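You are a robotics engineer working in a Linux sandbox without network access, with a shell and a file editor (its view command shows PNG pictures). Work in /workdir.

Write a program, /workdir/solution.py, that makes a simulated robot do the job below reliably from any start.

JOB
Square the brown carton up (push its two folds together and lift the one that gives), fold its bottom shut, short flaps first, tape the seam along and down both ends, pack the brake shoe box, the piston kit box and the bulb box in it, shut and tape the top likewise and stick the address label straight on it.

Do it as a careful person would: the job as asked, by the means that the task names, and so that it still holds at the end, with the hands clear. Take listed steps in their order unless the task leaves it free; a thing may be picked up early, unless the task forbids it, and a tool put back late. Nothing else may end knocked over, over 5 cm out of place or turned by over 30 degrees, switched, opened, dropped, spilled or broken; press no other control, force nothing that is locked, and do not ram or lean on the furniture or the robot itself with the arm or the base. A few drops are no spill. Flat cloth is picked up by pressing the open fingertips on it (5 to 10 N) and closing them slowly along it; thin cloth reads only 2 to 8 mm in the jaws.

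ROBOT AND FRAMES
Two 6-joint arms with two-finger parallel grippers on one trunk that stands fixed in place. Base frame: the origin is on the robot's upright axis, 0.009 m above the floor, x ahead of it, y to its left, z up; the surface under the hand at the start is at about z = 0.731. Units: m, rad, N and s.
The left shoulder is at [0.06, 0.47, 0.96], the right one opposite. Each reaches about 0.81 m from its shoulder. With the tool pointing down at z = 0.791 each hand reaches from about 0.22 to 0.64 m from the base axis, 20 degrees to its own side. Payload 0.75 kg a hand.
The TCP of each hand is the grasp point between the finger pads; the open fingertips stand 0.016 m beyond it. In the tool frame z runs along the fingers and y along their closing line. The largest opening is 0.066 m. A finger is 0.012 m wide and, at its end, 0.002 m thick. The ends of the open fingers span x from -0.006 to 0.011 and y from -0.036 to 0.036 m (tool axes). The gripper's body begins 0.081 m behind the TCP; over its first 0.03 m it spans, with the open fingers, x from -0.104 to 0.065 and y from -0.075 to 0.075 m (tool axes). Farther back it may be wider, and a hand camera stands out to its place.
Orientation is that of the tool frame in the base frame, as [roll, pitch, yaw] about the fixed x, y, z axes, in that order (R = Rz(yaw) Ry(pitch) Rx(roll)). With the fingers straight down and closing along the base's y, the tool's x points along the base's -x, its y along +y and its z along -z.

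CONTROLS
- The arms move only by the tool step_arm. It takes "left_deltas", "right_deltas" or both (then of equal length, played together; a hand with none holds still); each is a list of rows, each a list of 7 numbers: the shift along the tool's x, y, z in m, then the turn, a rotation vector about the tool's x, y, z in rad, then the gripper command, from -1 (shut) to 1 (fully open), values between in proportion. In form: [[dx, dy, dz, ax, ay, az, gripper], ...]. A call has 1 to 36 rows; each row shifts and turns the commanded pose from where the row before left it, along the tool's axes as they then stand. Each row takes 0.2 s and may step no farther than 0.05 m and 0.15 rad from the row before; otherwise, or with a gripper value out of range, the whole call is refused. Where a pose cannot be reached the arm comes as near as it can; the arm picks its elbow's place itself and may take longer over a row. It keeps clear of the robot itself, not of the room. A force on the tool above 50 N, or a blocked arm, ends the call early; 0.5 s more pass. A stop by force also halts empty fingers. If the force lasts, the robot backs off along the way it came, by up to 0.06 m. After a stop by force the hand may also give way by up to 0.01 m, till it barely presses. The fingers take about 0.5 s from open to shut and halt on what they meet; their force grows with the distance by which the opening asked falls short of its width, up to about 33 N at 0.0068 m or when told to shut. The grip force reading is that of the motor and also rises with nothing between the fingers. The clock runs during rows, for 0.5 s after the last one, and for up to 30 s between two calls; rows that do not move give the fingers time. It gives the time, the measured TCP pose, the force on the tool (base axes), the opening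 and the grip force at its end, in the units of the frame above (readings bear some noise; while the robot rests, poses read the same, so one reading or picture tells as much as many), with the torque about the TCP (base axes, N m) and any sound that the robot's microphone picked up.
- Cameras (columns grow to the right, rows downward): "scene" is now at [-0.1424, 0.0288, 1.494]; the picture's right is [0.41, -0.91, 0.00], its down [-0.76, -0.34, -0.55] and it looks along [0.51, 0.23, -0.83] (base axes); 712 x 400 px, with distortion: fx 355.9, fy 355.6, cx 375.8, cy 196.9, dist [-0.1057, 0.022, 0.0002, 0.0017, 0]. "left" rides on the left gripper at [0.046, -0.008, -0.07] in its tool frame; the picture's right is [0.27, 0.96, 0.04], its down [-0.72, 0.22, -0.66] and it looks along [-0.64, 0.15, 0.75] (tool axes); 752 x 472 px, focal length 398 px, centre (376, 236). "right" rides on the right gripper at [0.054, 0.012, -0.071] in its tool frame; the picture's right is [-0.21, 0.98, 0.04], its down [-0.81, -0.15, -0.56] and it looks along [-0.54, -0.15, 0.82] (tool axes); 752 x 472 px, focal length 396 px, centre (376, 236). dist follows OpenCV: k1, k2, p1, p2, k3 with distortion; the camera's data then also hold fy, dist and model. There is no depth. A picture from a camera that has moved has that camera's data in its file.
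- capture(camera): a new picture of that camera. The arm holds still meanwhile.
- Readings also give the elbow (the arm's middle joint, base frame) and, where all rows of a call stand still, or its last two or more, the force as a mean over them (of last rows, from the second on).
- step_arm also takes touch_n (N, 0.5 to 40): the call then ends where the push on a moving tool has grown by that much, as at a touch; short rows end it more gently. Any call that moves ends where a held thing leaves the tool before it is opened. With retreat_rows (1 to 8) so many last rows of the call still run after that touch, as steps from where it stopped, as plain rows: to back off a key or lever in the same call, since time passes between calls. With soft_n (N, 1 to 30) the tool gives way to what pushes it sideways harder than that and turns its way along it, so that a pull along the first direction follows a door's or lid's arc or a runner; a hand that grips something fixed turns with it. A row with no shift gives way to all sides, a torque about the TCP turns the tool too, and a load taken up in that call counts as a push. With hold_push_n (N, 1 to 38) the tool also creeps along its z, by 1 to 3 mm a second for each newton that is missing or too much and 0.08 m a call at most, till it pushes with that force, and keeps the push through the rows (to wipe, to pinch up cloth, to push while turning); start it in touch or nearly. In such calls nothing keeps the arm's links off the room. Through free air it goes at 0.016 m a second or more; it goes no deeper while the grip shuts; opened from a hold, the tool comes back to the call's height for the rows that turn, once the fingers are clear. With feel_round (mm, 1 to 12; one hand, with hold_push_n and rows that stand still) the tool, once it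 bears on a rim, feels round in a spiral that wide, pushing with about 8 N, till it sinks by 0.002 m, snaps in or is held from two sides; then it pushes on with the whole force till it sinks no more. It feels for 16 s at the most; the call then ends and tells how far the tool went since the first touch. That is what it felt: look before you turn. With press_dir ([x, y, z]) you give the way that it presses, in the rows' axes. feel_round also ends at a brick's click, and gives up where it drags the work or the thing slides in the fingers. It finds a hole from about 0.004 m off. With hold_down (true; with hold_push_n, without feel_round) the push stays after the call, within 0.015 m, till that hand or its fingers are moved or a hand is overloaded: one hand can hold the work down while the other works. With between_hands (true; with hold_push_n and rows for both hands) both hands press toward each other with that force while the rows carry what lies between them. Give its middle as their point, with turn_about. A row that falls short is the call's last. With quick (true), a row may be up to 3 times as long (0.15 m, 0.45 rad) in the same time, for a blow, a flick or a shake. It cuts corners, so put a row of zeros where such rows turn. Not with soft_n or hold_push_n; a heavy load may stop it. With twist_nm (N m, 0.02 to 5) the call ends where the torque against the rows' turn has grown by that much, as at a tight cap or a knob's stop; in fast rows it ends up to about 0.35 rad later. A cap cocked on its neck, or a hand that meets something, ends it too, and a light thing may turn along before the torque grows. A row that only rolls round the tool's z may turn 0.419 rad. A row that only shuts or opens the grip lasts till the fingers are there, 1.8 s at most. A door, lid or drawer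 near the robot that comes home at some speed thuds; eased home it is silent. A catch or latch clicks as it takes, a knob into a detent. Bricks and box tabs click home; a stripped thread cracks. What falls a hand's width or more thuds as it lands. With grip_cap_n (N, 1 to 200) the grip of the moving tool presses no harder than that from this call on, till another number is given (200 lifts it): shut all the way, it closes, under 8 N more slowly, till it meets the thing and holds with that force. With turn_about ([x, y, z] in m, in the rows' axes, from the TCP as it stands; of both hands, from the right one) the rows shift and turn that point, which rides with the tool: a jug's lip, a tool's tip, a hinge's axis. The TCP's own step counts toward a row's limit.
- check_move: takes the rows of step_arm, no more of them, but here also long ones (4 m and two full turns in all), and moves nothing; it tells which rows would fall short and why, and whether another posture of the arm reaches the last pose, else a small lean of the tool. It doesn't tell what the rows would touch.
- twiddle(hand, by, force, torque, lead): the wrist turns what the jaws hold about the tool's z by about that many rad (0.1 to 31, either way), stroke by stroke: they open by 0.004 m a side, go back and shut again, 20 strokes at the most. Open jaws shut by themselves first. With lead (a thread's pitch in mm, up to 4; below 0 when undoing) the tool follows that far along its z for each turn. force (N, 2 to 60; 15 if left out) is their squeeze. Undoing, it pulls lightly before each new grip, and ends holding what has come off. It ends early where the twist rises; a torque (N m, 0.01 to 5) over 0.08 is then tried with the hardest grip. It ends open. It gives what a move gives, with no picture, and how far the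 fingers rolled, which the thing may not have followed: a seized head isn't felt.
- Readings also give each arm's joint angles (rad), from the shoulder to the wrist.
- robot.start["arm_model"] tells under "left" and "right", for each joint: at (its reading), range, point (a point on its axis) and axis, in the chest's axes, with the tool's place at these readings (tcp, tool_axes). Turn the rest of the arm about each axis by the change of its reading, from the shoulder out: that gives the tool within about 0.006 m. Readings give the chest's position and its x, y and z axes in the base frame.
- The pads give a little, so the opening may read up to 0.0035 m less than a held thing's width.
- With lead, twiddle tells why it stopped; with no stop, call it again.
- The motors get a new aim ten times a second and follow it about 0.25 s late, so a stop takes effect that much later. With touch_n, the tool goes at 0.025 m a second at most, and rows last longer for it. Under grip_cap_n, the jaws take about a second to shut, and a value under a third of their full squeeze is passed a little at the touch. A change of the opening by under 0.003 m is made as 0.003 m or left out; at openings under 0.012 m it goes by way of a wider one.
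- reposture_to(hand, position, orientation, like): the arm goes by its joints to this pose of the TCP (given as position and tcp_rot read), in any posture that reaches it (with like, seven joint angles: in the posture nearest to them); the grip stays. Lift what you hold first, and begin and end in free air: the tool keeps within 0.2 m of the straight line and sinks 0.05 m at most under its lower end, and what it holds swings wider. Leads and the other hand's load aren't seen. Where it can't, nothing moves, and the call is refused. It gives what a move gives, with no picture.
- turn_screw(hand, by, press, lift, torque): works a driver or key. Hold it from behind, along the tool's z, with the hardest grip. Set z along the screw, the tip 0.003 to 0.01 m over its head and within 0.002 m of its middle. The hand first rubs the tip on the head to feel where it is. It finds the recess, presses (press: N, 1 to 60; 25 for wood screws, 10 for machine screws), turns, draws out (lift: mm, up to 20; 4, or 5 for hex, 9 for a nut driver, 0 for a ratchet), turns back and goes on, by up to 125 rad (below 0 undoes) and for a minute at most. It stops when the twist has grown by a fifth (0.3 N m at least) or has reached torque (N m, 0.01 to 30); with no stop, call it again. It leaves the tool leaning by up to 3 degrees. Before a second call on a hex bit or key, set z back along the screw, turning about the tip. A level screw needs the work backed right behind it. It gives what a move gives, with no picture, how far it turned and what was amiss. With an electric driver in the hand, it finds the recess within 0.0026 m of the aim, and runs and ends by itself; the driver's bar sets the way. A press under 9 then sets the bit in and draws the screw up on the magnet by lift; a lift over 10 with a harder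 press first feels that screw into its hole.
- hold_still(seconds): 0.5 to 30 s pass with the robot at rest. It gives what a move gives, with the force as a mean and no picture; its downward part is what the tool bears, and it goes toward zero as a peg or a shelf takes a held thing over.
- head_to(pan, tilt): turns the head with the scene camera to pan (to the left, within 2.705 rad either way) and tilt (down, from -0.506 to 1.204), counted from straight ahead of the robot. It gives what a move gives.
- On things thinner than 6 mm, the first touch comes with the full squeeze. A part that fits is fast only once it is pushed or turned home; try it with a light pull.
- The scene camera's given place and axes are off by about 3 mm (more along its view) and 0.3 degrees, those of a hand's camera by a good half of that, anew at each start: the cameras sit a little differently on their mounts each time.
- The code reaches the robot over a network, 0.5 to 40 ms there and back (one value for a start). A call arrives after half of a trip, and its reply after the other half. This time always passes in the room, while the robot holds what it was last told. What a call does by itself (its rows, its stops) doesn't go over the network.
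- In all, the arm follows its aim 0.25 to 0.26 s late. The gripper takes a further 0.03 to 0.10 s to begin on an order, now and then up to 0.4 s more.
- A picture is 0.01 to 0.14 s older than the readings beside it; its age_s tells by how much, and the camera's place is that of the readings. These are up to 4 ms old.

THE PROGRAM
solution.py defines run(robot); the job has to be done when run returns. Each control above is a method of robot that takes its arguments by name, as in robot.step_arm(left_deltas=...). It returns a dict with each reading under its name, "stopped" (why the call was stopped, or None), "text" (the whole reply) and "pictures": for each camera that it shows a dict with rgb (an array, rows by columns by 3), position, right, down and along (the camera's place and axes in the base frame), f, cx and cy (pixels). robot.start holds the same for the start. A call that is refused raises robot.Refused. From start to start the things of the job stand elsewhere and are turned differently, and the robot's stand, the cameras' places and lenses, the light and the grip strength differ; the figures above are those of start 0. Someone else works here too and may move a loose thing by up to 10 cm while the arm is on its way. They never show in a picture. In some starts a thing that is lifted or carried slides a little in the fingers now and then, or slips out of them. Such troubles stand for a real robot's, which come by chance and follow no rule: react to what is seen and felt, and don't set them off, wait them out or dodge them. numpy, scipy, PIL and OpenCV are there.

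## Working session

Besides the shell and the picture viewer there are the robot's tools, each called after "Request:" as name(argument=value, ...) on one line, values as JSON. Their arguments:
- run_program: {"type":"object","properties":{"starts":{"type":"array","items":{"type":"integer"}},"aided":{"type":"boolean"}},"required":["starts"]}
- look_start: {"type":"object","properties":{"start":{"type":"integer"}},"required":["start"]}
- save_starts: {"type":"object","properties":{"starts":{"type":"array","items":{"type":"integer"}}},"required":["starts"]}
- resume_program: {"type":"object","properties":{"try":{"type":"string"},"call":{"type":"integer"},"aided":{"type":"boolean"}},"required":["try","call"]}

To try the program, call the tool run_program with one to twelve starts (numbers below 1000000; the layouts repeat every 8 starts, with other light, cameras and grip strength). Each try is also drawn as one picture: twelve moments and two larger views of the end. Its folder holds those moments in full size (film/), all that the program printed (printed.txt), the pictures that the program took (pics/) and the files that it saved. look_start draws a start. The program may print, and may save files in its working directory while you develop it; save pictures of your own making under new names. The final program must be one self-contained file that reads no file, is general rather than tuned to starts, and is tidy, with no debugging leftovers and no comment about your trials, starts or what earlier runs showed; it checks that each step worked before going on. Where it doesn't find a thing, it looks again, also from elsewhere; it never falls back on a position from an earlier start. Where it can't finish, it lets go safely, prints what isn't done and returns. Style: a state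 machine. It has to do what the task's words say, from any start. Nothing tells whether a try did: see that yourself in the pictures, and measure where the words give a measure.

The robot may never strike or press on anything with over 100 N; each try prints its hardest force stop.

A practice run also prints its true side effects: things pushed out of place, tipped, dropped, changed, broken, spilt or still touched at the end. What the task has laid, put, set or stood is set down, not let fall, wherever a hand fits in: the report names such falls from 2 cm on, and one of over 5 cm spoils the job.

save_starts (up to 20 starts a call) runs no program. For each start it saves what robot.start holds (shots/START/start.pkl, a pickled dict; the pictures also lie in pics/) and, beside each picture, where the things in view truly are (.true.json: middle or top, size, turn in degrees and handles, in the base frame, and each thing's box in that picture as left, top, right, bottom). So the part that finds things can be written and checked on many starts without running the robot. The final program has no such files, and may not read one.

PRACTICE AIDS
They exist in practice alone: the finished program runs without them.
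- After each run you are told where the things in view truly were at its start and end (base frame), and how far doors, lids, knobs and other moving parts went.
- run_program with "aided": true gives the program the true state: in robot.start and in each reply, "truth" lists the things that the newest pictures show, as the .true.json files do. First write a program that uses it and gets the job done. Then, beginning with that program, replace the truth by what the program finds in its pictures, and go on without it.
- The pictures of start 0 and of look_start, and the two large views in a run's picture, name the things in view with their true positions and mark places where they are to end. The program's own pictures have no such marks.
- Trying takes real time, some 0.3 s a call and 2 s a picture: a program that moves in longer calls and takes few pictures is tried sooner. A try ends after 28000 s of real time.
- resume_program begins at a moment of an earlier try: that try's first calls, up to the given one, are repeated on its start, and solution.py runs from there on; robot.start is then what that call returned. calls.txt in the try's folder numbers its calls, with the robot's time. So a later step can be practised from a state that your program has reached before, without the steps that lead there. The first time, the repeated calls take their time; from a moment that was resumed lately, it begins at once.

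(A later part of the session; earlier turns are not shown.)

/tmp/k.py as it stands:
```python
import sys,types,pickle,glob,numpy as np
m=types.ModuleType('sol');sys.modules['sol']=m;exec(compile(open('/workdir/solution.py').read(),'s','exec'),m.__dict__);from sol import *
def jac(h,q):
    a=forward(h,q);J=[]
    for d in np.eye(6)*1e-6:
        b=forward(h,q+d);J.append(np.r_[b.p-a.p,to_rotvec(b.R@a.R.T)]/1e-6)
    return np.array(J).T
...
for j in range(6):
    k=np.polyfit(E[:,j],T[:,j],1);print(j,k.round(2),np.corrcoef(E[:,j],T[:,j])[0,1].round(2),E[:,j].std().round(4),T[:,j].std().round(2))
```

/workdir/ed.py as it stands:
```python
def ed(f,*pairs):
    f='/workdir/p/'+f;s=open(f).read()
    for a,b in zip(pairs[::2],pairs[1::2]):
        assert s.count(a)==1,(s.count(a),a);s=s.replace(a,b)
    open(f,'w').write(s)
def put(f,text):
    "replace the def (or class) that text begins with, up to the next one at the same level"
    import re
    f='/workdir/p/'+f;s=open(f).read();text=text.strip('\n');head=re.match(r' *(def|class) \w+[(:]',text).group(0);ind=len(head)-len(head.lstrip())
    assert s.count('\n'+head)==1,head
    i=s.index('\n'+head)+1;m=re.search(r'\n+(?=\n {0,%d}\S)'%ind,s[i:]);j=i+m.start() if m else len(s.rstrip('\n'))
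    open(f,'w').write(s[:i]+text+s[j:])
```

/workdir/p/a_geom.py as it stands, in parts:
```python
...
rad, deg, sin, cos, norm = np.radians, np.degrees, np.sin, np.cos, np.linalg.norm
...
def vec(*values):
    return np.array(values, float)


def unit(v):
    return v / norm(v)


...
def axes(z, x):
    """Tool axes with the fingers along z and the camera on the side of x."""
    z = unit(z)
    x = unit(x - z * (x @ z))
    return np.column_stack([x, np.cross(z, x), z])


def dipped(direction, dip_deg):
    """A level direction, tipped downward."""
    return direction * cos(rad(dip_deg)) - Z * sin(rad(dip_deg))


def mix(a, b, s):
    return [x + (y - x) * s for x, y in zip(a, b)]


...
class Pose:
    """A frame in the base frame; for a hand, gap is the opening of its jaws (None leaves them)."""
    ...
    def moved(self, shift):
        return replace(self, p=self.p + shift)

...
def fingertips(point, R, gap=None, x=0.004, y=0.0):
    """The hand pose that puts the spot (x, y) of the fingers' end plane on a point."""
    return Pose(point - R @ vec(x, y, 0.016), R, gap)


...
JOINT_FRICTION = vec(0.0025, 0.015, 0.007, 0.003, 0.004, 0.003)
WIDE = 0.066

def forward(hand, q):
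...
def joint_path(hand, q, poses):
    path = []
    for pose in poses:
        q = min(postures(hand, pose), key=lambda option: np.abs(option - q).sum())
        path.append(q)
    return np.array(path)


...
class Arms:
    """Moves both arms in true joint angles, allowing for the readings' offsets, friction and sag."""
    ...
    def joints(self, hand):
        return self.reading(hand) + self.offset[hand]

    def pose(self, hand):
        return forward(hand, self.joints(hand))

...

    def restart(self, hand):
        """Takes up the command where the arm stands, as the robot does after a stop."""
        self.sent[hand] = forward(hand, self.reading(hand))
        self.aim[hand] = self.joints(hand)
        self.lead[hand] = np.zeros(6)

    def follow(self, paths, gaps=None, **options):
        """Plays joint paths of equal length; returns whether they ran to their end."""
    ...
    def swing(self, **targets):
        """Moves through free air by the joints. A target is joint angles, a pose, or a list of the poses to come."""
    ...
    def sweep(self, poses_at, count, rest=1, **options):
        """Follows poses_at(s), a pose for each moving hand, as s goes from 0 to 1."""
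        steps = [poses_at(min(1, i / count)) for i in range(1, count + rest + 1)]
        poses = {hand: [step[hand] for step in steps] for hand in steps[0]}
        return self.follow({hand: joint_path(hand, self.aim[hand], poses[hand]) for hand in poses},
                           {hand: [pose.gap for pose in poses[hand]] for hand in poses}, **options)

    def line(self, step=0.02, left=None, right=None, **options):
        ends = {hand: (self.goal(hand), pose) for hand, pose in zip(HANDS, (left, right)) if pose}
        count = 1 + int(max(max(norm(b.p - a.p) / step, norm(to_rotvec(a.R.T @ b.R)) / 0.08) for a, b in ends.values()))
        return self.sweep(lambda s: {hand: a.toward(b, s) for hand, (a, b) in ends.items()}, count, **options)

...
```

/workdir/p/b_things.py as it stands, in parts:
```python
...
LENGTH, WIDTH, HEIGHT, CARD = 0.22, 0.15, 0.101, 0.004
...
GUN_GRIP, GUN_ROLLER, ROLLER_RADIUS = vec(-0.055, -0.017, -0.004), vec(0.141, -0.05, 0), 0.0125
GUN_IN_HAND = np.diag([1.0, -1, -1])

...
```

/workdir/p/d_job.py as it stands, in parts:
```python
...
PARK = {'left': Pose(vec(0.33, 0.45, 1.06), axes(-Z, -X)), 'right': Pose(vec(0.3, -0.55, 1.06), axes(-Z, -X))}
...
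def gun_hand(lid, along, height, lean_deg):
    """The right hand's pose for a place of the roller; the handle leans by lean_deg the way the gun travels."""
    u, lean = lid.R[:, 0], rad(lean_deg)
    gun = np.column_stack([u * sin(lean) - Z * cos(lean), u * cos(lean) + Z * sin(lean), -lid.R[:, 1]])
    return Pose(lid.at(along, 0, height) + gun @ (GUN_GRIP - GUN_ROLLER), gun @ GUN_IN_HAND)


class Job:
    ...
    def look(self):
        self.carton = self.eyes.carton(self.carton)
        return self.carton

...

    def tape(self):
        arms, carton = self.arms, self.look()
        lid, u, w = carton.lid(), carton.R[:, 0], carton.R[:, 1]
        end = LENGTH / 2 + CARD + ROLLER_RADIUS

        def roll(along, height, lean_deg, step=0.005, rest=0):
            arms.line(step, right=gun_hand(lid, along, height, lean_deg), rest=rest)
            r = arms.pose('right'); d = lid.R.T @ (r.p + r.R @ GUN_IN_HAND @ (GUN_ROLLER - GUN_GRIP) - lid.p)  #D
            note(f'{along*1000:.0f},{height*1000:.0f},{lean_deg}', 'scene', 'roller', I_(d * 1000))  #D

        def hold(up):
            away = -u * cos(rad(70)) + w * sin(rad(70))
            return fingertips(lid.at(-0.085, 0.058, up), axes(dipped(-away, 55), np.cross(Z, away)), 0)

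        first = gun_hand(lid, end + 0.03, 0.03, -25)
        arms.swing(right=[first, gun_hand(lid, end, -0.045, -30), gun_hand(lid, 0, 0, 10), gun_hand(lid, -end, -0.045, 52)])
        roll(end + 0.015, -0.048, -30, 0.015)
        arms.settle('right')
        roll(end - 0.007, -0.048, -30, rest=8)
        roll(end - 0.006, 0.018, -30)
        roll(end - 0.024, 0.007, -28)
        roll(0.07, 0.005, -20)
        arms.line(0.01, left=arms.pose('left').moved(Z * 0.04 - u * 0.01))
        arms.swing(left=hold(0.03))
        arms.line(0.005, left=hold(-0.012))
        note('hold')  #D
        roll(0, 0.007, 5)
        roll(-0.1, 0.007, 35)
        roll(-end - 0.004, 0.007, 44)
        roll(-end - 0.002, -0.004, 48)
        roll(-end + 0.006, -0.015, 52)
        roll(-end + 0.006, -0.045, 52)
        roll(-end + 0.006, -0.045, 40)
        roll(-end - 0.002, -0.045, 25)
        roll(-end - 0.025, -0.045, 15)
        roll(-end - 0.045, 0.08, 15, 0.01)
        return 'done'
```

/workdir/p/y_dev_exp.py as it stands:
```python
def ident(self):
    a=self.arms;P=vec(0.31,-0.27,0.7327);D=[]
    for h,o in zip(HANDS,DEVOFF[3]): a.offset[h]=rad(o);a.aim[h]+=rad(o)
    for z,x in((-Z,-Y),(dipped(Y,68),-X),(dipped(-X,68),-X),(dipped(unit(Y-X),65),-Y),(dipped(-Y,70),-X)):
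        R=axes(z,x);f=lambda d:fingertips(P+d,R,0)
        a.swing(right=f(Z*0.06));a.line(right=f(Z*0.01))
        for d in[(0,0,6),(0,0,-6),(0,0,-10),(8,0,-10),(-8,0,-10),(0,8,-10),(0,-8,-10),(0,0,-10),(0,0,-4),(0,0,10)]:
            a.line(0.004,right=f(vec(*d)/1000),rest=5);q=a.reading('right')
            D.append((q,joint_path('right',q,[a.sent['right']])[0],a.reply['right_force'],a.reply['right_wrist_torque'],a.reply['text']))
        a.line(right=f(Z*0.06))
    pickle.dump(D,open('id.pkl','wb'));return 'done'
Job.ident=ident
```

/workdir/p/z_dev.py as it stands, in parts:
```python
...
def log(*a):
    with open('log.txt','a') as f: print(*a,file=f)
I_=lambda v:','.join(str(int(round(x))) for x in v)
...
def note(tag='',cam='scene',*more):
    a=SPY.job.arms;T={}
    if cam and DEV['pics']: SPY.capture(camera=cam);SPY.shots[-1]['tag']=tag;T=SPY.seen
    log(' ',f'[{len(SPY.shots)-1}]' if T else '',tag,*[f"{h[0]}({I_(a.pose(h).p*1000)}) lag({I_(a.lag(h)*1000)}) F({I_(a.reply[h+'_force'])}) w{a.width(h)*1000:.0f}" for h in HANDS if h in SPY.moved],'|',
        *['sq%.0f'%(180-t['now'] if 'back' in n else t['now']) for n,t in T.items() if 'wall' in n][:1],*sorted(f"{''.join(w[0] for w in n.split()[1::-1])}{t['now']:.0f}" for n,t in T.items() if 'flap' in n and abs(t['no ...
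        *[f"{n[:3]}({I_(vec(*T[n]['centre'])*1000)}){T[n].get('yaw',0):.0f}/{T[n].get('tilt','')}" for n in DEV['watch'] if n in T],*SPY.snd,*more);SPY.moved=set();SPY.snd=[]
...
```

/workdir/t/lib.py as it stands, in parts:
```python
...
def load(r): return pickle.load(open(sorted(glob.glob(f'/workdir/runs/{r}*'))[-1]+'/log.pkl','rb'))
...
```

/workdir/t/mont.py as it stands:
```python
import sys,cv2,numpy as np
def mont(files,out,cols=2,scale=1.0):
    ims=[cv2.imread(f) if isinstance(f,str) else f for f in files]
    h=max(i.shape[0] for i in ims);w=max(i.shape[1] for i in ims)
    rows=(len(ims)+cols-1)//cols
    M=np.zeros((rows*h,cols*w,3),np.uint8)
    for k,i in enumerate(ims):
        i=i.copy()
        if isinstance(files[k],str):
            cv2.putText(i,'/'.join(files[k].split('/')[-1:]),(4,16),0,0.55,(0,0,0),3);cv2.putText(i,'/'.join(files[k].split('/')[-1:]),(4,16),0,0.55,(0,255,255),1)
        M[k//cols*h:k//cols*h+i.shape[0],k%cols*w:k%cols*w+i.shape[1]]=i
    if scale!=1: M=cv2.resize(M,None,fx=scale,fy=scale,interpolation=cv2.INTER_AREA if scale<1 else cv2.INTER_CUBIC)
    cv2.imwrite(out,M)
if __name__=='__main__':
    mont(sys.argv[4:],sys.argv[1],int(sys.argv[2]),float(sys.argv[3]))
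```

```bash
cd /workdir && ./L; sed -i '/^E=\[\]/,$d' /tmp/k.py && cat >> /tmp/k.py <<'E'
D=pickle.load(open(sorted(glob.glob('runs/*/id.pkl'))[-1],'rb'));print(D[2][4])
E=np.array([d[1]-d[0] for d in D]);T=np.array([-jac('right',d[0]).T@np.r_[d[2],d[3]] for d in D])
for d,e,t in list(zip(D,E,T))[10:30]: print(I_(d[2]).ljust(12),(e*1000).round(),t.round(1))
for j in range(6):
    k=np.polyfit(E[:,j],T[:,j],1);print(j,k.round(2),np.corrcoef(E[:,j],T[:,j])[0,1].round(2),E[:,j].std().round(4),T[:,j].std().round(2))
E
python3 /tmp/k.py
```

```text
== 0 ident call 0 t=0
  STOP 18 stopped in row 3 (right hand): the force on the tool passed its limit at 58 N (the readings are from after the stop); the commanded pose is now the measured one
  STOP 19 stopped in row 5 (right hand): the force on the tool passed its limit at 55 N (the readings are from after the stop); the commanded pose is now the measured one
  STOP 21 stopped in row 3 (right hand): the force on the tool passed its limit at 58 N (the readings are from after the stop); the commanded pose is now the measured one
  STOP 23 stopped in row 5 (right hand): the force on the tool passed its limit at 50 N (the readings are from after the stop); the commanded pose is now the measured one
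  STOP 32 stopped in row 3 (right hand): the force on the tool passed its limit at 50 N (the readings are from after the stop); the commanded pose is now the measured one
  STOP 34 stopped in row 4 (right hand): the force on the tool passed its limit at 52 N (the readings are from after the stop); the commanded pose is now the measured one
  STOP 45 stopped in row 4 (right hand): the force on the tool passed its limit at 50 N (the readings are from after the stop); the commanded pose is now the measured one
  STOP 46 stopped in row 7 (right hand): the force on the tool passed its limit at 57 N (the readings are from after the stop); the commanded pose is now the measured one
  STOP 47 stopped in row 5 (right hand): the force on the tool passed its limit at 51 N (the readings are from after the stop); the commanded pose is now the measured one
== 1 done call 65 t=132
time_s: 11.9
left_position: [0.3647, 0.3362, 0.9808]
left_tcp_rot: [3.138, -0.012, -3.141]
left_force: [2.5, -1.7, 1.6]
left_mean force: [2.41, -1.31, 1.56]
left_wrist_torque: [0.14, 0.13, 0.0]
left_gripper_width: 0.066
left_gripper_force: 0.0
left_joint angles: [0.412, -0.042, 0.0, 1.89, 0.002, 1.307, 0.412]
left_elbow: [0.103, 0.4509, 1.2621]
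right_position: [0.309, -0.2689, 0.75]
right_tcp_rot: [3.101, -0.003, -1.548]
right_force: [-15.1, -12.0, 35.0]
right_mean force: [-14.76, -12.14, 33.83]
right_wrist_torque: [-0.45, 0.17, -0.02]
right_gripper_width: 0.0
right_gripper_force: 25.7
right_joint angles: [0.667, 0.421, 0.0, 2.197, 0.038, 0.559, -0.962]
right_elbow: [0.199, -0.3611, 1.2089]
right joints allow a turn about the tool's z of: [4.014, -2.094]
chest position: [-0.0007, 0.0001, 0.9601]
chest axes: [[1.0, 0.0, 0.0005], [0.0, 1.0, -0.0001], [-0.0005, 0.0001, 1.0]]
head pan, tilt: [-0.016, 1.007]
-3,-1,5      [ -5.  22.  -6. -23. -11.  18.] [-0.4  0.7 -1.   0.1 -0.9 -0. ]
-17,-15,30   [ -1.  38. -10.   9. -22.  -3.] [ 0.3  4.6 -6.   1.1 -2.7 -0. ]
-2,-1,1      [ 0. -0.  0. -0.  0.  0.] [-0.2 -0.1 -0.8  0.1 -0.4  0. ]
-2,-5,12     [ 0.  0.  0.  0.  0. -0.] [ 0.8  2.7 -0.3  0.1 -0.4 -0.1]
-2,-13,46    [ 17.  51.   8.  -8. -18.  12.] [ 2.6 12.5  2.9 -0.2 -1.8  0.1]
1,-3,10      [-0. -0.  0. -0.  0.  0.] [ 0.7  2.9  1.  -0.1 -0.3 -0. ]
-18,6,30     [-25.  50. -11. -15. -19.  -6.] [-4.8  6.3 -2.3 -0.4 -5.1 -0.2]
0,0,6        [-0. -0.  0. -0.  0.  0.] [-0.1  1.8  0.7 -0.1 -0.3  0.1]
-13,-10,31   [  2.  32.  -9.  -7. -17.   8.] [-0.4  6.  -3.5  0.5 -3.3 -0. ]
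5,3,-8       [ -2. -23.   3.  -2.  10.   4.] [ 0.4 -1.1  1.7 -0.2  1.2 -0. ]
-6,-4,5      [ -1.  12.  -9.   9.  -0. -13.] [-0.2  0.  -2.5  0.2 -1.8  0. ]
-11,-11,35   [ -1.  44. -13.  14. -28. -17.] [ 0.8  8.  -2.9  0.4 -5.7 -0.1]
-14,-12,42   [  1.  55. -15.  14. -37. -19.] [ 0.5  9.3 -3.6  0.3 -6.9 -0.1]
3,1,7        [ 0.  0. -0. -0.  0. -0.] [ 0.1  2.8  2.  -0.2  0.1  0.1]
5,-7,46      [ 14.  57.   8.  13. -27.  -3.] [ 2.7 14.7  5.2  0.4 -3.3  0.1]
2,1,6        [ 0. -0. -0.  0.  0.  0.] [ 0.1  2.5  1.8 -0.2  0.1  0. ]
-4,1,44      [-14.  50.  10. -10. -37.  -9.] [-1.2 12.9  2.8 -1.4 -4.5  0. ]
-18,-16,40   [  6.  55. -17.   3. -27.   1.] [ 0.7  8.  -5.8  0.7 -7.2 -0. ]
3,0,13       [  4.   9.  -2.  -5. -12.   4.] [ 0.5  4.3  2.2 -0.2 -0.8 -0. ]
7,4,-6       [  4. -20.  -0.  -5.  10.   7.] [ 0.4 -0.2  2.8 -0.1  2.2 -0. ]
0 [148.46   0.11] 0.93 0.0089 1.42
1 [125.61   1.73] 0.85 0.0254 3.76
2 [344.52   0.76] 0.93 0.009 3.32
3 [23.19  0.11] 0.44 0.0117 0.62
4 [184.28  -0.33] 0.87 0.0126 2.68
5 [ 0.85 -0.01] 0.1 0.0106 0.09
```

```bash
cd /workdir && rm p/y_dev_exp.py
cat > /tmp/e.py <<'E'
from ed import *
ed('a_geom.py','WIDE = 0.066','JOINT_STIFFNESS = vec(160, 280, 330, 40, 160, 20)\nWIDE = 0.066',
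'''    def restart(self''','''    def pressing(self, hand, pose, force, point=None):
        """The goal at which the soft arm, stopped at that pose, presses with that force at a point."""
        q = joint_path(hand, self.aim[hand], [pose])[0]
        lever = vec(0.004, 0, 0.016) if point is None else pose.R.T @ (point - pose.p)
        torque = [force @ (forward(hand, q + step).at(*lever) - pose.at(*lever)) / 1e-5 for step in np.eye(6) * 1e-5]
        return replace(forward(hand, q + torque / JOINT_STIFFNESS), gap=pose.gap)

    def restart(self''')
put('d_job.py','''
    def tape(self):
        arms, carton = self.arms, self.look()
        lid, u, w = carton.lid(), carton.R[:, 0], carton.R[:, 1]
        end, top = LENGTH / 2 + CARD + ROLLER_RADIUS, ROLLER_RADIUS
        bias, now = np.zeros(2), [end + 0.03, 0.03, -25, 0, 0]

        def at(along, height, lean_deg, push_u, push_z):
            along, height = vec(along, height) + bias
            return {'right': arms.pressing('right', gun_hand(lid, along, height, lean_deg), u * push_u + Z * push_z, lid.at(along, 0, height))}

        def roll(*key, step=0.005, rest=1, feel=None):
            count = 1 + int(max(norm(np.subtract(key, now)[:2]) / step, abs(key[2] - now[2]) / 3))
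            arms.sweep(lambda s: at(*mix(now, key, s)), count, rest)
            now[:] = key
            roller = lid.R.T @ (arms.pose('right').at(*GUN_IN_HAND @ (GUN_ROLLER - GUN_GRIP)) - lid.p)
            if feel is not None:
                bias[feel] = roller[2 * feel] - key[feel]
            note(I_([key[0]*1000, key[1]*1000, *key[2:]]), 'scene', 'roller', I_(roller * 1000), 'e', I_((arms.aim['right'] - arms.joints('right')) * 1000))  #D

        def hold(up):
            away = -u * cos(rad(70)) + w * sin(rad(70))
            return fingertips(lid.at(-0.085, 0.058, up), axes(dipped(-away, 55), np.cross(Z, away)), 0)

        arms.swing(right=[gun_hand(lid, *now[:3]), gun_hand(lid, end, -0.045, -30), gun_hand(lid, 0, 0, 10), gun_hand(lid, -end, -0.045, 52)])
        roll(end + 0.015, -0.048, -30, 0, 0, step=0.015)
        for f in (1, 2, 3, 4, 5):
            roll(end, -0.048, -30, -f, 0, rest=3, feel=0)
        roll(end, -0.005, -30, -5, 0, feel=0)
        roll(end - 0.004, top - 0.003, -30, -4, -3)
        roll(end - 0.016, top, -28, 0, -8, feel=1)
        roll(0.07, top, -15, 0, -10, feel=1)
        arms.line(0.01, left=arms.pose('left').moved(Z * 0.04 - u * 0.01))
        arms.swing(left=hold(0.03))
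        arms.line(0.005, left=arms.pressing('left', hold(0), -Z * 15))
        note('hold')  #D
        roll(0, top, 8, 0, -10, feel=1)
        roll(-0.06, top, 25, 0, -10, feel=1)
        roll(-0.105, top, 40, 0, -8, feel=1)
        roll(-end + 0.004, top - 0.003, 46, 3, -5)
        roll(-end, -0.008, 52, 6, 0, feel=0)
        roll(-end, -0.048, 52, 6, 0, feel=0)
        roll(-end, -0.048, 40, 6, 0)
        roll(-end - 0.008, -0.048, 25, 5, 0)
        roll(-end - 0.025, -0.048, 15, 0, 0)
        roll(-end - 0.045, 0.08, 15, 0, 0, step=0.01)
        roll(0, 0.15, 15, 0, 0, step=0.02)
        return 'done'
''')
E
PYTHONPATH=. python3 /tmp/e.py && ./mk2 -r 051 -i 5 -w none && python3 t/dry2.py
```

```text
resume 051_start3 call 107 tape
dry ok 154
```

Request:
resume_program(try="051_start3", call=107, aided=true)

```text
start 3: the program ran to its end; ended at 247 s after 48 calls; force stops 0; side effects: pa carton back bottom is still touched; pa gun is still touched; picture: runs/054_start3/film.png
truly, at the start (base frame, m): brown carton middle [0.428, 0.043, 0.735], turned -87.0 degrees; brake shoe box middle [0.302, 0.265, 0.755], turned -77.0 degrees; brown carton inside top [0.383, 0.041, 0.811], turned -87.0 degrees; piston kit box middle [0.388, 0.317, 0.757], turned -77.0 degrees; bulb box middle [0.465, 0.276, 0.753], turned -92.0 degrees; address label middle [0.573, 0.283, 0.808], turned -82.0 degrees; label feeder middle [0.598, 0.287, 0.77], turned -82.0 degrees; brown carton left bottom flap middle [0.341, 0.074, 0.741], turned to 0.0 degrees (shut 90.0, open 0.0); brown carton front bottom flap middle [0.339, 0.038, 0.735], turned to 0.0 degrees (shut 90.0, open 0.0); brown carton back bottom flap middle [0.348, -0.111, 0.744], turned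 to 0.0 degrees (shut 90.0, open 0.0); brown carton left wall middle [0.426, 0.078, 0.741], turned to 2.0 degrees (shut 90.0, open 0.0); brown carton back wall middle [0.436, -0.106, 0.744], turned to 178.0 degrees (shut 90.0, open 0.0); brown carton left top flap middle [0.511, 0.083, 0.741], turned to 0.0 degrees (shut 90.0, open 0.0); brown carton front top flap middle [0.517, 0.048, 0.735], turned to 0.0 degrees (shut 90.0, open 0.0); brown carton back top flap middle [0.525, -0.101, 0.744], turned to 0.0 degrees (shut 90.0, open 0.0)
truly, at the end (base frame, m): brown carton middle [0.235, 0.039, 0.859], turned -86.0 degrees; brake shoe box middle [0.302, 0.265, 0.755], turned -77.0 degrees; piston kit box middle [0.388, 0.317, 0.757], turned -77.0 degrees; bulb box middle [0.465, 0.276, 0.753], turned -92.0 degrees; address label middle [0.573, 0.283, 0.808], turned -82.0 degrees; brown carton back bottom flap middle [0.351, 0.045, 0.913], turned to 85.2 degrees (shut 90.0, open 0.0); brown carton right bottom flap middle [0.317, -0.03, 0.906], turned to 89.4 degrees (shut 90.0, open 0.0); red tape gun middle [0.41, -0.13, 1.117], turned -74.0 degrees; brown carton front bottom flap middle [0.265, 0.041, 0.933], turned to 52.5 degrees (shut 90.0, open 0.0); brown carton left bottom flap middle [0.307, 0.117, 0.907], turned to 89.3 degrees (shut 90.0, open 0.0); brown carton right wall middle [0.319, -0.068, 0.859], turned to 89.3 degrees (shut 90.0, open 0.0); brown carton right top flap middle [0.319, -0.068, 0.774], turned to 0.0 degrees (shut 90.0, open 0.0); brown carton front top flap middle [0.237, 0.039, 0.771], turned to 2.4 degrees (shut 90.0, open 0.0); carton leaflet middle [0.701, -0.019, 0.866], turned -90.0 degrees; label feeder middle [0.598, 0.287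, 0.77], turned -82.0 degrees
truly, parts that move: brown carton left bottom flap turns from 90 (shut) to 0 (open) degrees: 0 at the start, 0 to 90 on the way, 89.3 at the end; brown carton front bottom flap turns from 90 (shut) to 0 (open) degrees: 0 at the start, 0 to 90.3 on the way, 52.5 at the end; brown carton back bottom flap turns from 90 (shut) to 0 (open) degrees: 0 at the start, 0 to 90.3 on the way, 85.2 at the end; brown carton left wall turns from 90 (shut) to 0 (open) degrees: 2 at the start, 2 to 90.3 on the way, 89.3 at the end; brown carton back wall turns from 90 (shut) to 0 (open) degrees: 178 at the start, 178 to 178 on the way, 178 at the end; brown carton left top flap turns from 90 (shut) to 0 (open) degrees: 0 at the start, 0 to 0 on the way, -0 at the end; brown carton front top flap turns from 90 (shut) to 0 (open) degrees: 0 at the start, 0 to 6.8 on the way, 2.4 at the end; brown carton back top flap turns from 90 (shut) to 0 (open) degrees: 0 at the start, 0 to 0 on the way, 0 at the end
```

```bash
cd /workdir && ./L | sed 's/sq90 bb90 bf90 bl90 br90//' && python3 t/v.py -i=6: -c 270,40,280,280 -n 6 -s 0.9
```

```text
== 0 tape call 107 t=190
  [0] look |  tf6
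  [1] 142,-48,-30,0,0 r(570,-290,1011) lag(2,-1,6) F(2,0,1) w22 |  tf6 roller 137,-5,-52 e 6,-11,-2,26,18,-23
  [2] 126,-48,-30,-1,0 r(562,-282,1007) lag(0,4,10) F(12,-3,-10) w22 |  tf6 roller 128,-6,-58 e 12,-13,-4,20,1,6
  [3] 126,-48,-30,-2,0 r(561,-281,1009) lag(0,3,7) F(-4,-3,-3) w22 |  tf7 roller 128,-6,-57 e 12,-9,-4,23,3,15
  [4] 126,-48,-30,-3,0 r(561,-281,1009) lag(-1,5,7) F(1,-2,-4) w22 |  tf7 roller 127,-6,-56 e 16,-9,-2,24,3,17
  [5] 126,-48,-30,-4,0 r(561,-281,1009) lag(-2,8,7) F(10,-3,-5) w22 |  tf7 roller 127,-6,-56 e 21,-10,-1,22,5,24
  [6] 126,-48,-30,-5,0 r(561,-280,1009) lag(-2,9,6) F(9,-4,-7) w22 |  tf7 roller 126,-6,-56 e 22,-10,0,21,4,30
  [7] 126,-5,-30,-5,0 r(558,-277,1048) lag(-1,6,11) F(5,-3,-12) w22 |  tf7 rip roller 121,-8,-16 e 18,-11,-7,29,2,24
  [8] 122,10,-30,-4,-3 r(554,-274,1059) lag(-1,8,10) F(4,-4,-11) w22 |  tf7 rip roller 120,-10,-8 e 20,-8,-8,26,0,18
  [9] 110,12,-28,0,-8 r(544,-265,1058) lag(-2,7,9) F(12,-1,-8) w22 |  tf7 roller 119,-14,-18 e 18,-10,-7,20,6,0
  [10] 70,12,-15,0,-10 r(493,-210,1052) lag(-4,10,6) F(14,-3,-9) w24 |  tf7 rip roller 91,-17,-47 e 29,-1,-7,36,-1,24
  [11] hold l(386,16,926) lag(-2,7,-26) F(5,-5,24) w0 | sq90 bb90 bf52 bl90 br90
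  [12] 0,12,8,0,-10 r(409,-111,1048) lag(-16,18,-2) F(6,-16,-2) w27 | sq87 bb90 bf55 bl90 br90 snap roller 30,-9,-62 e 55,12,-9,32,-6,31
  STOP 136 stopped in row 14 (right hand): the arm was blocked; the commanded pose is now the measured one
  [13] -60,12,25,0,-10 r(361,-37,1034) lag(0,0,0) F(2,3,0) w31 | sq87 bb90 bf57 bl90 br90 roller 11,2,-61 e 0,0,0,0,0,0
  STOP 138 stopped in row 4 (right hand): the arm was blocked; the commanded pose is now the measured one
  [14] -105,12,40,0,-8 r(338,-19,1031) lag(0,0,0) F(3,8,-1) w32 | sq88 bb90 bf54 bl90 br90 rip roller -11,-2,-63 e 0,0,0,0,0,0
  [15] -122,10,46,3,-5 r(233,87,1019) lag(3,-1,-24) F(0,-9,4) w31 | sq90 bb90 bf53 bl90 br90 tf2 roller -123,2,-54 e 0,39,-3,28,-2,10
  [16] -126,-8,52,6,0 r(229,102,995) lag(-2,-2,-23) F(1,-11,5) w31 | sq89 bb90 bf60 bl90 br90 tf3 roller -116,10,-60 e 8,34,2,31,-4,-7
  STOP 144 stopped in row 10 (right hand): the arm was blocked; the commanded pose is now the measured one
  [17] -126,-48,52,6,0 r(233,96,968) lag(0,0,0) F(0,1,-1) w31 | sq89 bb90 bf70 bl90 br90 tf2 roller -91,14,-67 e 0,0,0,0,0,0
  STOP 146 stopped in row 4 (right hand): the arm was blocked; the commanded pose is now the measured one
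  [18] -126,-48,40,6,0 r(248,76,972) lag(0,0,0) F(0,-11,3) w29 | sq90 bb87 bf73 bl90 br90 roller -67,13,-64 e 0,0,0,0,0,0
  STOP 148 stopped in row 4 (right hand): the arm was blocked; the commanded pose is now the measured one
  [19] -134,-48,25,5,0 r(256,65,985) lag(0,0,0) F(0,-9,3) w28 | sq90 bb85 bf70 bl89 br89 roller -59,16,-58 e 0,0,0,0,0,0
  STOP 150 stopped in row 4 (right hand): the arm was blocked; the commanded pose is now the measured one
  [20] -152,-48,15,0,0 r(265,51,997) lag(0,0,0) F(1,-10,2) w28 | sq89 bb85 bf67 bl89 br89 snap roller -54,19,-57 e 0,0,0,0,0,0
  STOP 152 stopped in row 4 (right hand): the arm was blocked; the commanded pose is now the measured one
  [21] -172,80,15,0,0 r(274,42,1011) lag(0,0,0) F(0,-10,2) w28 | sq89 bb86 bf65 bl89 br90 roller -57,21,-57 e 0,0,0,0,0,0
  [22] 0,150,15,0,0 r(399,-99,1180) lag(5,-5,4) F(1,5,-9) w22 | sq89 bb85 bf52 bl89 br89 tf2 roller 23,0,70 e -5,-3,-11,84,2,-112
== 1 done call 155 t=247
```

View /workdir/t/a.png

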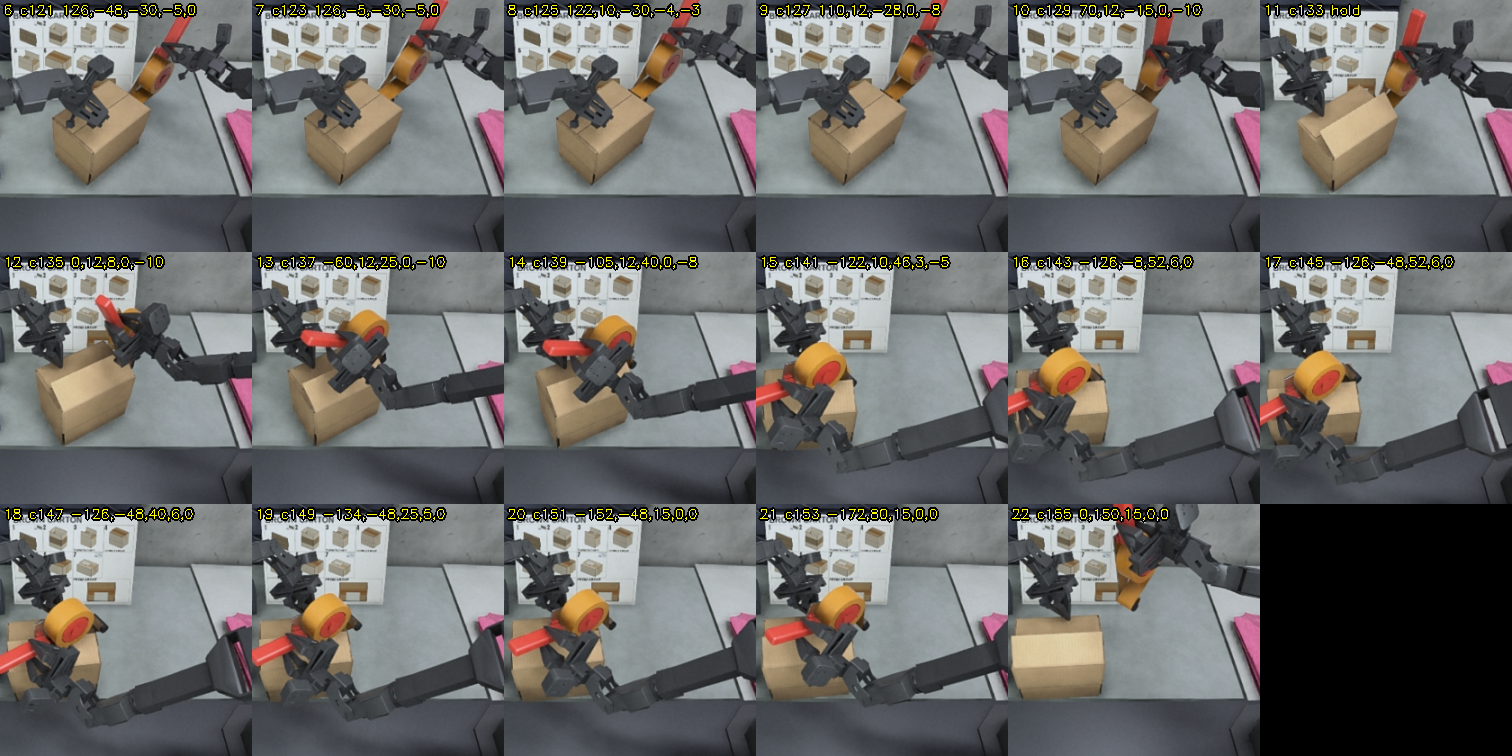

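```bash
cd /workdir && cat > /tmp/e.py <<'E'
from ed import *
ed('b_things.py','GUN_IN_HAND =','GUN_WEIGHT = 3.5\nGUN_IN_HAND =')
ed('d_job.py','''            return {'right': arms.pressing('right', gun_hand(lid, along, height, lean_deg), u * push_u + Z * push_z, lid.at(along, 0, height))}
''','''            pose = arms.pressing('right', gun_hand(lid, along, height, lean_deg), u * push_u + Z * push_z, lid.at(along, 0, height))
            return {'right': arms.pressing('right', pose, Z * GUN_WEIGHT, pose.at(*GUN_IN_HAND @ -GUN_GRIP))}
''','''* 1000))  #D
''','''* 1000))  #D
            return roller[::2] - bias
''','''        for f in (1, 2, 3, 4, 5):
''','''        for f in (4, 5, 5):
''','''        roll(end - 0.004, top - 0.003, -30, -4, -3)
        roll(end - 0.016, top, -28, 0, -8, feel=1)
''','''        for height in np.arange(0.005, 0.04, 0.005):
            along, risen = roll(end - 0.003, height, -30, -5, 0)
            if along < end - 0.008:
                break
        bias[1] = risen - top
        roll(end - 0.016, top + 0.003, -29, -2, 0)
        roll(end - 0.024, top, -28, 0, -8, feel=1)
''','''        roll(-end + 0.004, top - 0.003, 46, 3, -5)
        roll(-end, -0.008, 52, 6, 0, feel=0)
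''','''        roll(-end - 0.002, top - 0.003, 46, 0, -5)
        roll(-end - 0.002, -0.002, 50, 0, 0)
        roll(-end, -0.004, 52, 5, 0, rest=3, feel=0)
        roll(-end, -0.008, 52, 6, 0, rest=3, feel=0)
''','bias[feel] = roller[2 * feel] - key[feel]','bias[feel] = np.clip(roller[2 * feel] - key[feel], -0.015, 0.015)')
E
PYTHONPATH=. python3 /tmp/e.py && ./mk2 -r 051 -i 5 -w none && python3 t/dry2.py
```

```text
resume 051_start3 call 107 tape
dry ok 156
```

Request:
resume_program(try="051_start3", call=107, aided=true)

```text
start 3: the program ran to its end; ended at 252 s after 52 calls; force stops 0; side effects: pa carton back bottom is still touched; pa gun is still touched; picture: runs/055_start3/film.png
truly, at the start (base frame, m): brown carton middle [0.428, 0.043, 0.735], turned -87.0 degrees; brake shoe box middle [0.302, 0.265, 0.755], turned -77.0 degrees; brown carton inside top [0.383, 0.041, 0.811], turned -87.0 degrees; piston kit box middle [0.388, 0.317, 0.757], turned -77.0 degrees; bulb box middle [0.465, 0.276, 0.753], turned -92.0 degrees; address label middle [0.573, 0.283, 0.808], turned -82.0 degrees; label feeder middle [0.598, 0.287, 0.77], turned -82.0 degrees; brown carton left bottom flap middle [0.341, 0.074, 0.741], turned to 0.0 degrees (shut 90.0, open 0.0); brown carton front bottom flap middle [0.339, 0.038, 0.735], turned to 0.0 degrees (shut 90.0, open 0.0); brown carton back bottom flap middle [0.348, -0.111, 0.744], turned to 0.0 degrees (shut 90.0, open 0.0); brown carton left wall middle [0.426, 0.078, 0.741], turned to 2.0 degrees (shut 90.0, open 0.0); brown carton back wall middle [0.436, -0.106, 0.744], turned to 178.0 degrees (shut 90.0, open 0.0); brown carton left top flap middle [0.511, 0.083, 0.741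], turned to 0.0 degrees (shut 90.0, open 0.0); brown carton front top flap middle [0.517, 0.048, 0.735], turned to 0.0 degrees (shut 90.0, open 0.0); brown carton back top flap middle [0.525, -0.101, 0.744], turned to 0.0 degrees (shut 90.0, open 0.0)
truly, at the end (base frame, m): brown carton middle [0.333, -0.146, 0.859], turned -48.0 degrees; brake shoe box middle [0.302, 0.265, 0.755], turned -77.0 degrees; brown carton inside top [0.389, -0.095, 0.904], turned -48.0 degrees; piston kit box middle [0.388, 0.317, 0.757], turned -77.0 degrees; bulb box middle [0.465, 0.276, 0.753], turned -92.0 degrees; address label middle [0.573, 0.283, 0.808], turned -82.0 degrees; brown carton left bottom flap middle [0.34, -0.04, 0.906], turned to 89.9 degrees (shut 90.0, open 0.0); red tape gun middle [0.396, -0.107, 1.205], turned -38.0 degrees; brown carton back bottom flap middle [0.418, -0.069, 0.91], turned to 90.1 degrees (shut 90.0, open 0.0); brown carton left wall middle [0.315, -0.012, 0.859], turned to 90.2 degrees (shut 90.0, open 0.0); brown carton front bottom flap middle [0.361, -0.121, 0.91], turned to 90.2 degrees (shut 90.0, open 0.0); brown carton left top flap middle [0.315, -0.011, 0.774], turned to 0.0 degrees (shut 90.0, open 0.0); brown carton right bottom flap middle [0.438, -0.15, 0.906], turned to 89.9 degrees (shut 90.0, open 0.0); brown carton right wall middle [0.464, -0.178, 0.859], turned to 90.2 degrees (shut 90.0, open 0.0); brown carton front top flap middle [0.336, -0.143, 0.77], turned to 6.5 degrees (shut 90.0, open 0.0); brown carton right top flap middle [0.464, -0.178, 0.774], turned to 0.0 degrees (shut 90.0, open 0.0)
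truly, parts that move: brown carton left bottom flap turns from 90 (shut) to 0 (open) degrees: 0 at the start, 0 to 90 on the way, 89.9 at the end; brown carton front bottom flap turns from 90 (shut) to 0 (open) degrees: 0 at the start, 0 to 90.3 on the way, 90.2 at the end; brown carton back bottom flap turns from 90 (shut) to 0 (open) degrees: 0 at the start, 0 to 90.1 on the way, 90.1 at the end; brown carton left wall turns from 90 (shut) to 0 (open) degrees: 2 at the start, 2 to 90.3 on the way, 90.2 at the end; brown carton back wall turns from 90 (shut) to 0 (open) degrees: 178 at the start, 178 to 178 on the way, 178 at the end; brown carton left top flap turns from 90 (shut) to 0 (open) degrees: 0 at the start, 0 to 0 on the way, 0 at the end; brown carton front top flap turns from 90 (shut) to 0 (open) degrees: 0 at the start, 0 to 6.8 on the way, 6.5 at the end; brown carton back top flap turns from 90 (shut) to 0 (open) degrees: 0 at the start, 0 to 0 on the way, 0 at the end
```

```bash
cd /workdir && ./L | sed 's/sq90 bb90 bf90 bl90 br90//; s/r([-0-9,]*) lag([-0-9,]*)//' && python3 t/v.py -i=-12: -c 270,40,280,280 -n 6 -s 0.9
```

```text
== 0 tape call 107 t=190
  [0] look |  tf6
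  [1] 142,-48,-30,0,0  F(2,0,0) w22 |  tf6 roller 138,-2,-45 e 4,-5,-5,22,9,-19
  [2] 126,-48,-30,-4,0  F(14,-4,-9) w22 |  tf7 rip roller 126,-4,-51 e 22,-12,-3,21,1,15
  [3] 126,-48,-30,-5,0  F(13,-3,-10) w22 |  tf7 roller 125,-4,-50 e 24,-10,-2,21,1,22
  [4] 126,-48,-30,-5,0  F(13,-5,-10) w22 |  tf7 roller 125,-4,-50 e 26,-11,0,23,1,20
  [5] 126,-5,-30,-5,0  F(4,-4,-13) w22 |  tf7 rip roller 123,-3,-11 e 19,-18,-7,20,8,34
  [6] 124,5,-30,-5,0  F(7,-4,-10) w22 |  tf7 roller 120,-4,-1 e 25,-16,-4,28,7,30
  [7] 124,10,-30,-5,0  F(4,-3,-8) w22 |  tf7 rip roller 111,-2,15 e 18,-7,-6,20,11,-5
  [8] 110,16,-29,-2,0  F(11,1,-7) w22 |  tf7 roller 99,-4,19 e 10,-11,-8,29,14,-28
  [9] 103,12,-28,0,-8  F(11,2,-1) w22 |  tf7 roller 98,-7,12 e 10,10,-2,14,10,-79
  [10] 70,12,-15,0,-10  F(9,2,2) w22 |  tf7 rip roller 67,-6,10 e 14,17,-2,21,17,-75
  [11] hold l(386,18,927) lag(-2,5,-27) F(2,0,25) w0 |  tf7
  [12] 0,12,8,0,-10  F(-4,-8,1) w22 |  tf7 rip, rip roller -6,-4,10 e 7,24,-2,37,-2,-51
  [13] -60,12,25,0,-10  F(-1,-9,2) w22 |  tf7 rip, rip roller -71,-1,10 e -1,21,-1,30,6,-21
  [14] -105,12,40,0,-8  F(0,-10,-4) w22 |  tf7 rip roller -122,-3,-1 e -2,10,-10,29,0,-53
  [15] -128,10,46,0,-5  F(1,-9,-2) w22 |  tf7 roller -142,0,-10 e 1,10,-13,29,-1,-56
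  [16] -128,-2,50,0,0  F(0,-8,-1) w22 |  tf7 roller -140,7,-7 e -1,6,-7,32,-1,-52
  [17] -126,-4,52,5,0  F(-1,-9,-3) w22 |  tf7 roller -124,9,-6 e -1,4,-3,30,1,-52
  [18] -126,-8,52,6,0  F(-1,11,-7) w22 |  tf7 roller -118,8,-13 e -6,-2,0,26,0,-60
  [19] -126,-48,52,6,0  F(-2,4,1) w22 |  tf6 roller -117,8,-53 e -8,7,-3,33,-2,-77
  [20] -126,-48,40,6,0  F(-3,14,-10) w22 |  tf6 snap roller -117,7,-60 e -12,-12,1,30,-7,-75
  [21] -134,-48,25,5,0  F(-3,12,-6) w22 |  tf6 roller -127,7,-52 e -14,0,1,33,0,-66
  [22] -152,-48,15,0,0  F(2,10,-9) w22 |  tf6 roller -150,4,-60 e 2,-10,-5,34,-4,-49
  [23] -172,80,15,0,0  F(1,3,-9) w22 |  tf6 roller -168,2,71 e -3,0,-9,22,-6,-43
  [24] 0,150,15,0,0  F(-2,3,-6) w22 |  tf6 roller 7,2,142 e 5,5,-10,80,-8,-104
== 1 done call 159 t=252
```

View /workdir/t/a.png

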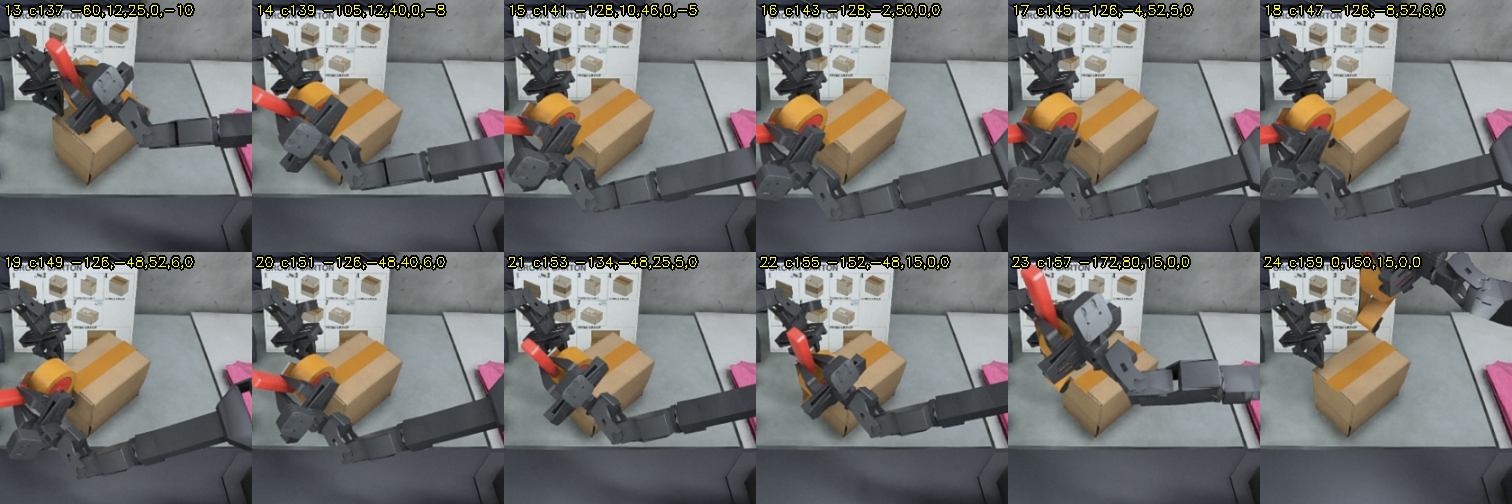

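```bash
cd /workdir && cat > p/y_dev_exp.py <<'E'
MOUNT={'left':Pose(vec(0.046,-0.008,-0.07),np.array([[0.27,0.96,0.04],[-0.72,0.22,-0.66],[-0.64,0.15,0.75]]).T),'right':Pose(vec(0.054,0.012,-0.071),np.array([[-0.21,0.98,0.04],[-0.81,-0.15,-0.56],[-0.54,-0.15,0.82]]).T)}
def peek(h,target,R,d):
    return Pose(target-R@(MOUNT[h].p+unit(vec(-0.2,0,1))*d),R,WIDE)
def walls(self):
    a=self.arms;c=self.look();lid=c.lid();u,w=c.R[:,0],c.R[:,1]
    a.line(left=a.pose('left').moved(Z*0.08));a.swing(right=a.pose('right').moved(vec(-0.05,-0.3,0)))
    a.swing(left=peek('left',lid.at(-0.11,0,-0.03),axes(dipped(u,42),Z),0.22));note('wall2','left')
    a.swing(left=PARK['left']);note()
    return 'done'
Job.walls=walls
E
./mk2 -r 055 -i 1 -state walls -w none && python3 t/dry2.py -v
```

```text
resume 055_start3 call 159 done
walls 160 l 42,33,54,33,84,15
walls 161 r -22,-45,127,87,67,-101
walls call 162 left limit/jump 24 [  59.  -10.  128.    3.   13. -180.] 0.29
walls 162 l 59,-10,128,3,13,-180
walls call 164 left limit/jump 0 [ 56. -10. 127.   3.  17. 173.] 0.282
walls 164 l 3,-18,106,1,92,7
dry ok 165
```

Request:
resume_program(try="055_start3", call=159, aided=true)

```text
start 3: the program ran to its end; ended at 272 s after 8 calls; force stops 0; side effects: pa gun is still touched; picture: runs/056_start3/film.png
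truly, at the start (base frame, m): brown carton middle [0.428, 0.043, 0.735], turned -87.0 degrees; brake shoe box middle [0.302, 0.265, 0.755], turned -77.0 degrees; brown carton inside top [0.383, 0.041, 0.811], turned -87.0 degrees; piston kit box middle [0.388, 0.317, 0.757], turned -77.0 degrees; bulb box middle [0.465, 0.276, 0.753], turned -92.0 degrees; address label middle [0.573, 0.283, 0.808], turned -82.0 degrees; label feeder middle [0.598, 0.287, 0.77], turned -82.0 degrees; brown carton left bottom flap middle [0.341, 0.074, 0.741], turned to 0.0 degrees (shut 90.0, open 0.0); brown carton front bottom flap middle [0.339, 0.038, 0.735], turned to 0.0 degrees (shut 90.0, open 0.0); brown carton back bottom flap middle [0.348, -0.111, 0.744], turned to 0.0 degrees (shut 90.0, open 0.0); brown carton left wall middle [0.426, 0.078, 0.741], turned to 2.0 degrees (shut 90.0, open 0.0); brown carton back wall middle [0.436, -0.106, 0.744], turned to 178.0 degrees (shut 90.0, open 0.0); brown carton left top flap middle [0.511, 0.083, 0.741], turned to 0.0 degrees (shut 90.0, open 0.0); brown carton front top flap middle [0.517, 0.048, 0.735], turned to 0.0 degrees (shut 90.0, open 0.0); brown carton back top flap middle [0.525, -0.101, 0.744], turned to 0.0 degrees (shut 90.0, open 0.0)
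truly, at the end (base frame, m): brown carton middle [0.334, -0.146, 0.859], turned -48.0 degrees; brake shoe box middle [0.302, 0.265, 0.755], turned -77.0 degrees; brown carton inside top [0.391, -0.094, 0.904], turned -48.0 degrees; piston kit box middle [0.388, 0.317, 0.757], turned -77.0 degrees; bulb box middle [0.465, 0.276, 0.753], turned -92.0 degrees; address label middle [0.573, 0.283, 0.808], turned -82.0 degrees; red tape gun middle [0.418, -0.155, 1.202], turned -46.0 degrees; brown carton front bottom flap middle [0.362, -0.12, 0.91], turned to 90.2 degrees (shut 90.0, open 0.0); brown carton back bottom flap middle [0.419, -0.068, 0.91], turned to 90.1 degrees (shut 90.0, open 0.0); brown carton left bottom flap middle [0.341, -0.039, 0.906], turned to 89.9 degrees (shut 90.0, open 0.0); brown carton back wall middle [0.447, -0.042, 0.859], turned to 89.8 degrees (shut 90.0, open 0.0); brown carton left wall middle [0.315, -0.011, 0.859], turned to 90.2 degrees (shut 90.0, open 0.0); label feeder middle [0.598, 0.287, 0.77], turned -82.0 degrees
truly, parts that move: brown carton left bottom flap turns from 90 (shut) to 0 (open) degrees: 0 at the start, 0 to 90 on the way, 89.9 at the end; brown carton front bottom flap turns from 90 (shut) to 0 (open) degrees: 0 at the start, 0 to 90.3 on the way, 90.2 at the end; brown carton back bottom flap turns from 90 (shut) to 0 (open) degrees: 0 at the start, 0 to 90.1 on the way, 90.1 at the end; brown carton left wall turns from 90 (shut) to 0 (open) degrees: 2 at the start, 2 to 90.3 on the way, 90.2 at the end; brown carton back wall turns from 90 (shut) to 0 (open) degrees: 178 at the start, 89.8 to 178 on the way, 89.8 at the end; brown carton left top flap turns from 90 (shut) to 0 (open) degrees: 0 at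 the start, 0 to 0 on the way, 0 at the end; brown carton front top flap turns from 90 (shut) to 0 (open) degrees: 0 at the start, 0 to 6.8 on the way, 0.9 at the end; brown carton back top flap turns from 90 (shut) to 0 (open) degrees: 0 at the start, 0 to 1.5 on the way, 1.5 at the end
```

```bash
cd /workdir && ./L  && python3 t/v.py -i=1: -n 2 -s 0.8
```

```text
== 0 walls call 159 t=252
  [0] look | sq90 bb90 bf90 bl90 br90 tf6
  note 162 ["right hand out of reach, approached as far as the arm can: row 3 (row 3: the arm can't take that pose from this posture; short by 0.015 m and 0.0 rad)"]
  [1] wall2 l(240,63,980) lag(-3,1,-3) F(2,-9,-1) w66 r(407,-132,1251) lag(-72,-255,1) F(7,8,-2) w22 | sq90 bb90 bf90 bl90
  [2]  l(328,450,1066) lag(2,0,-6) F(-1,0,-5) w66 | sq90 bb90 bf90 bl90
== 1 done call 167 t=272
```

View /workdir/t/a.png

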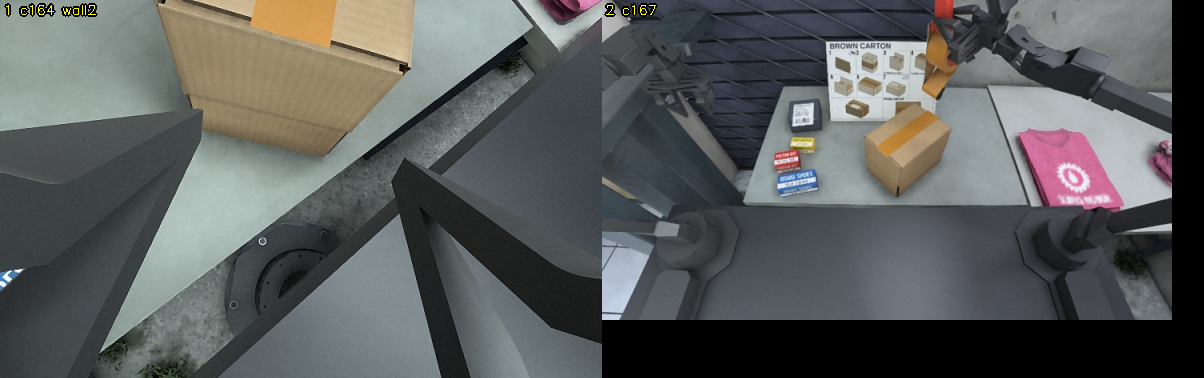

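```bash
cd /workdir && cat >> p/y_dev_exp.py <<'E'
def ident(self):
    global JOINT_FRICTION
    a=self.arms;log('trim',I_(a.trim['right']*1000),I_(a.trim['left']*1000));a.trim['right']=np.zeros(6);JOINT_FRICTION=JOINT_FRICTION*0
    q0=rad(vec(0,-10,115,30,60,-100));a.swing(right=q0)
    for j in range(6):
        for d in(1,0):
            q=q0+np.eye(6)[j]*0.1*d;a.follow({'right':[q]});e=[(a.aim['right']-a.joints('right'))[j]]
            for t in(0.5,0.5,2):
                a.reply=a.robot.hold_still(seconds=t);e.append((a.aim['right']-a.joints('right'))[j])
            log(j,d,I_(vec(*e)*1000))
    return 'done'
Job.ident=ident
E
./mk2 -r 051 -i 5 -state ident -w none
```

```text
resume 051_start3 call 107 tape
```

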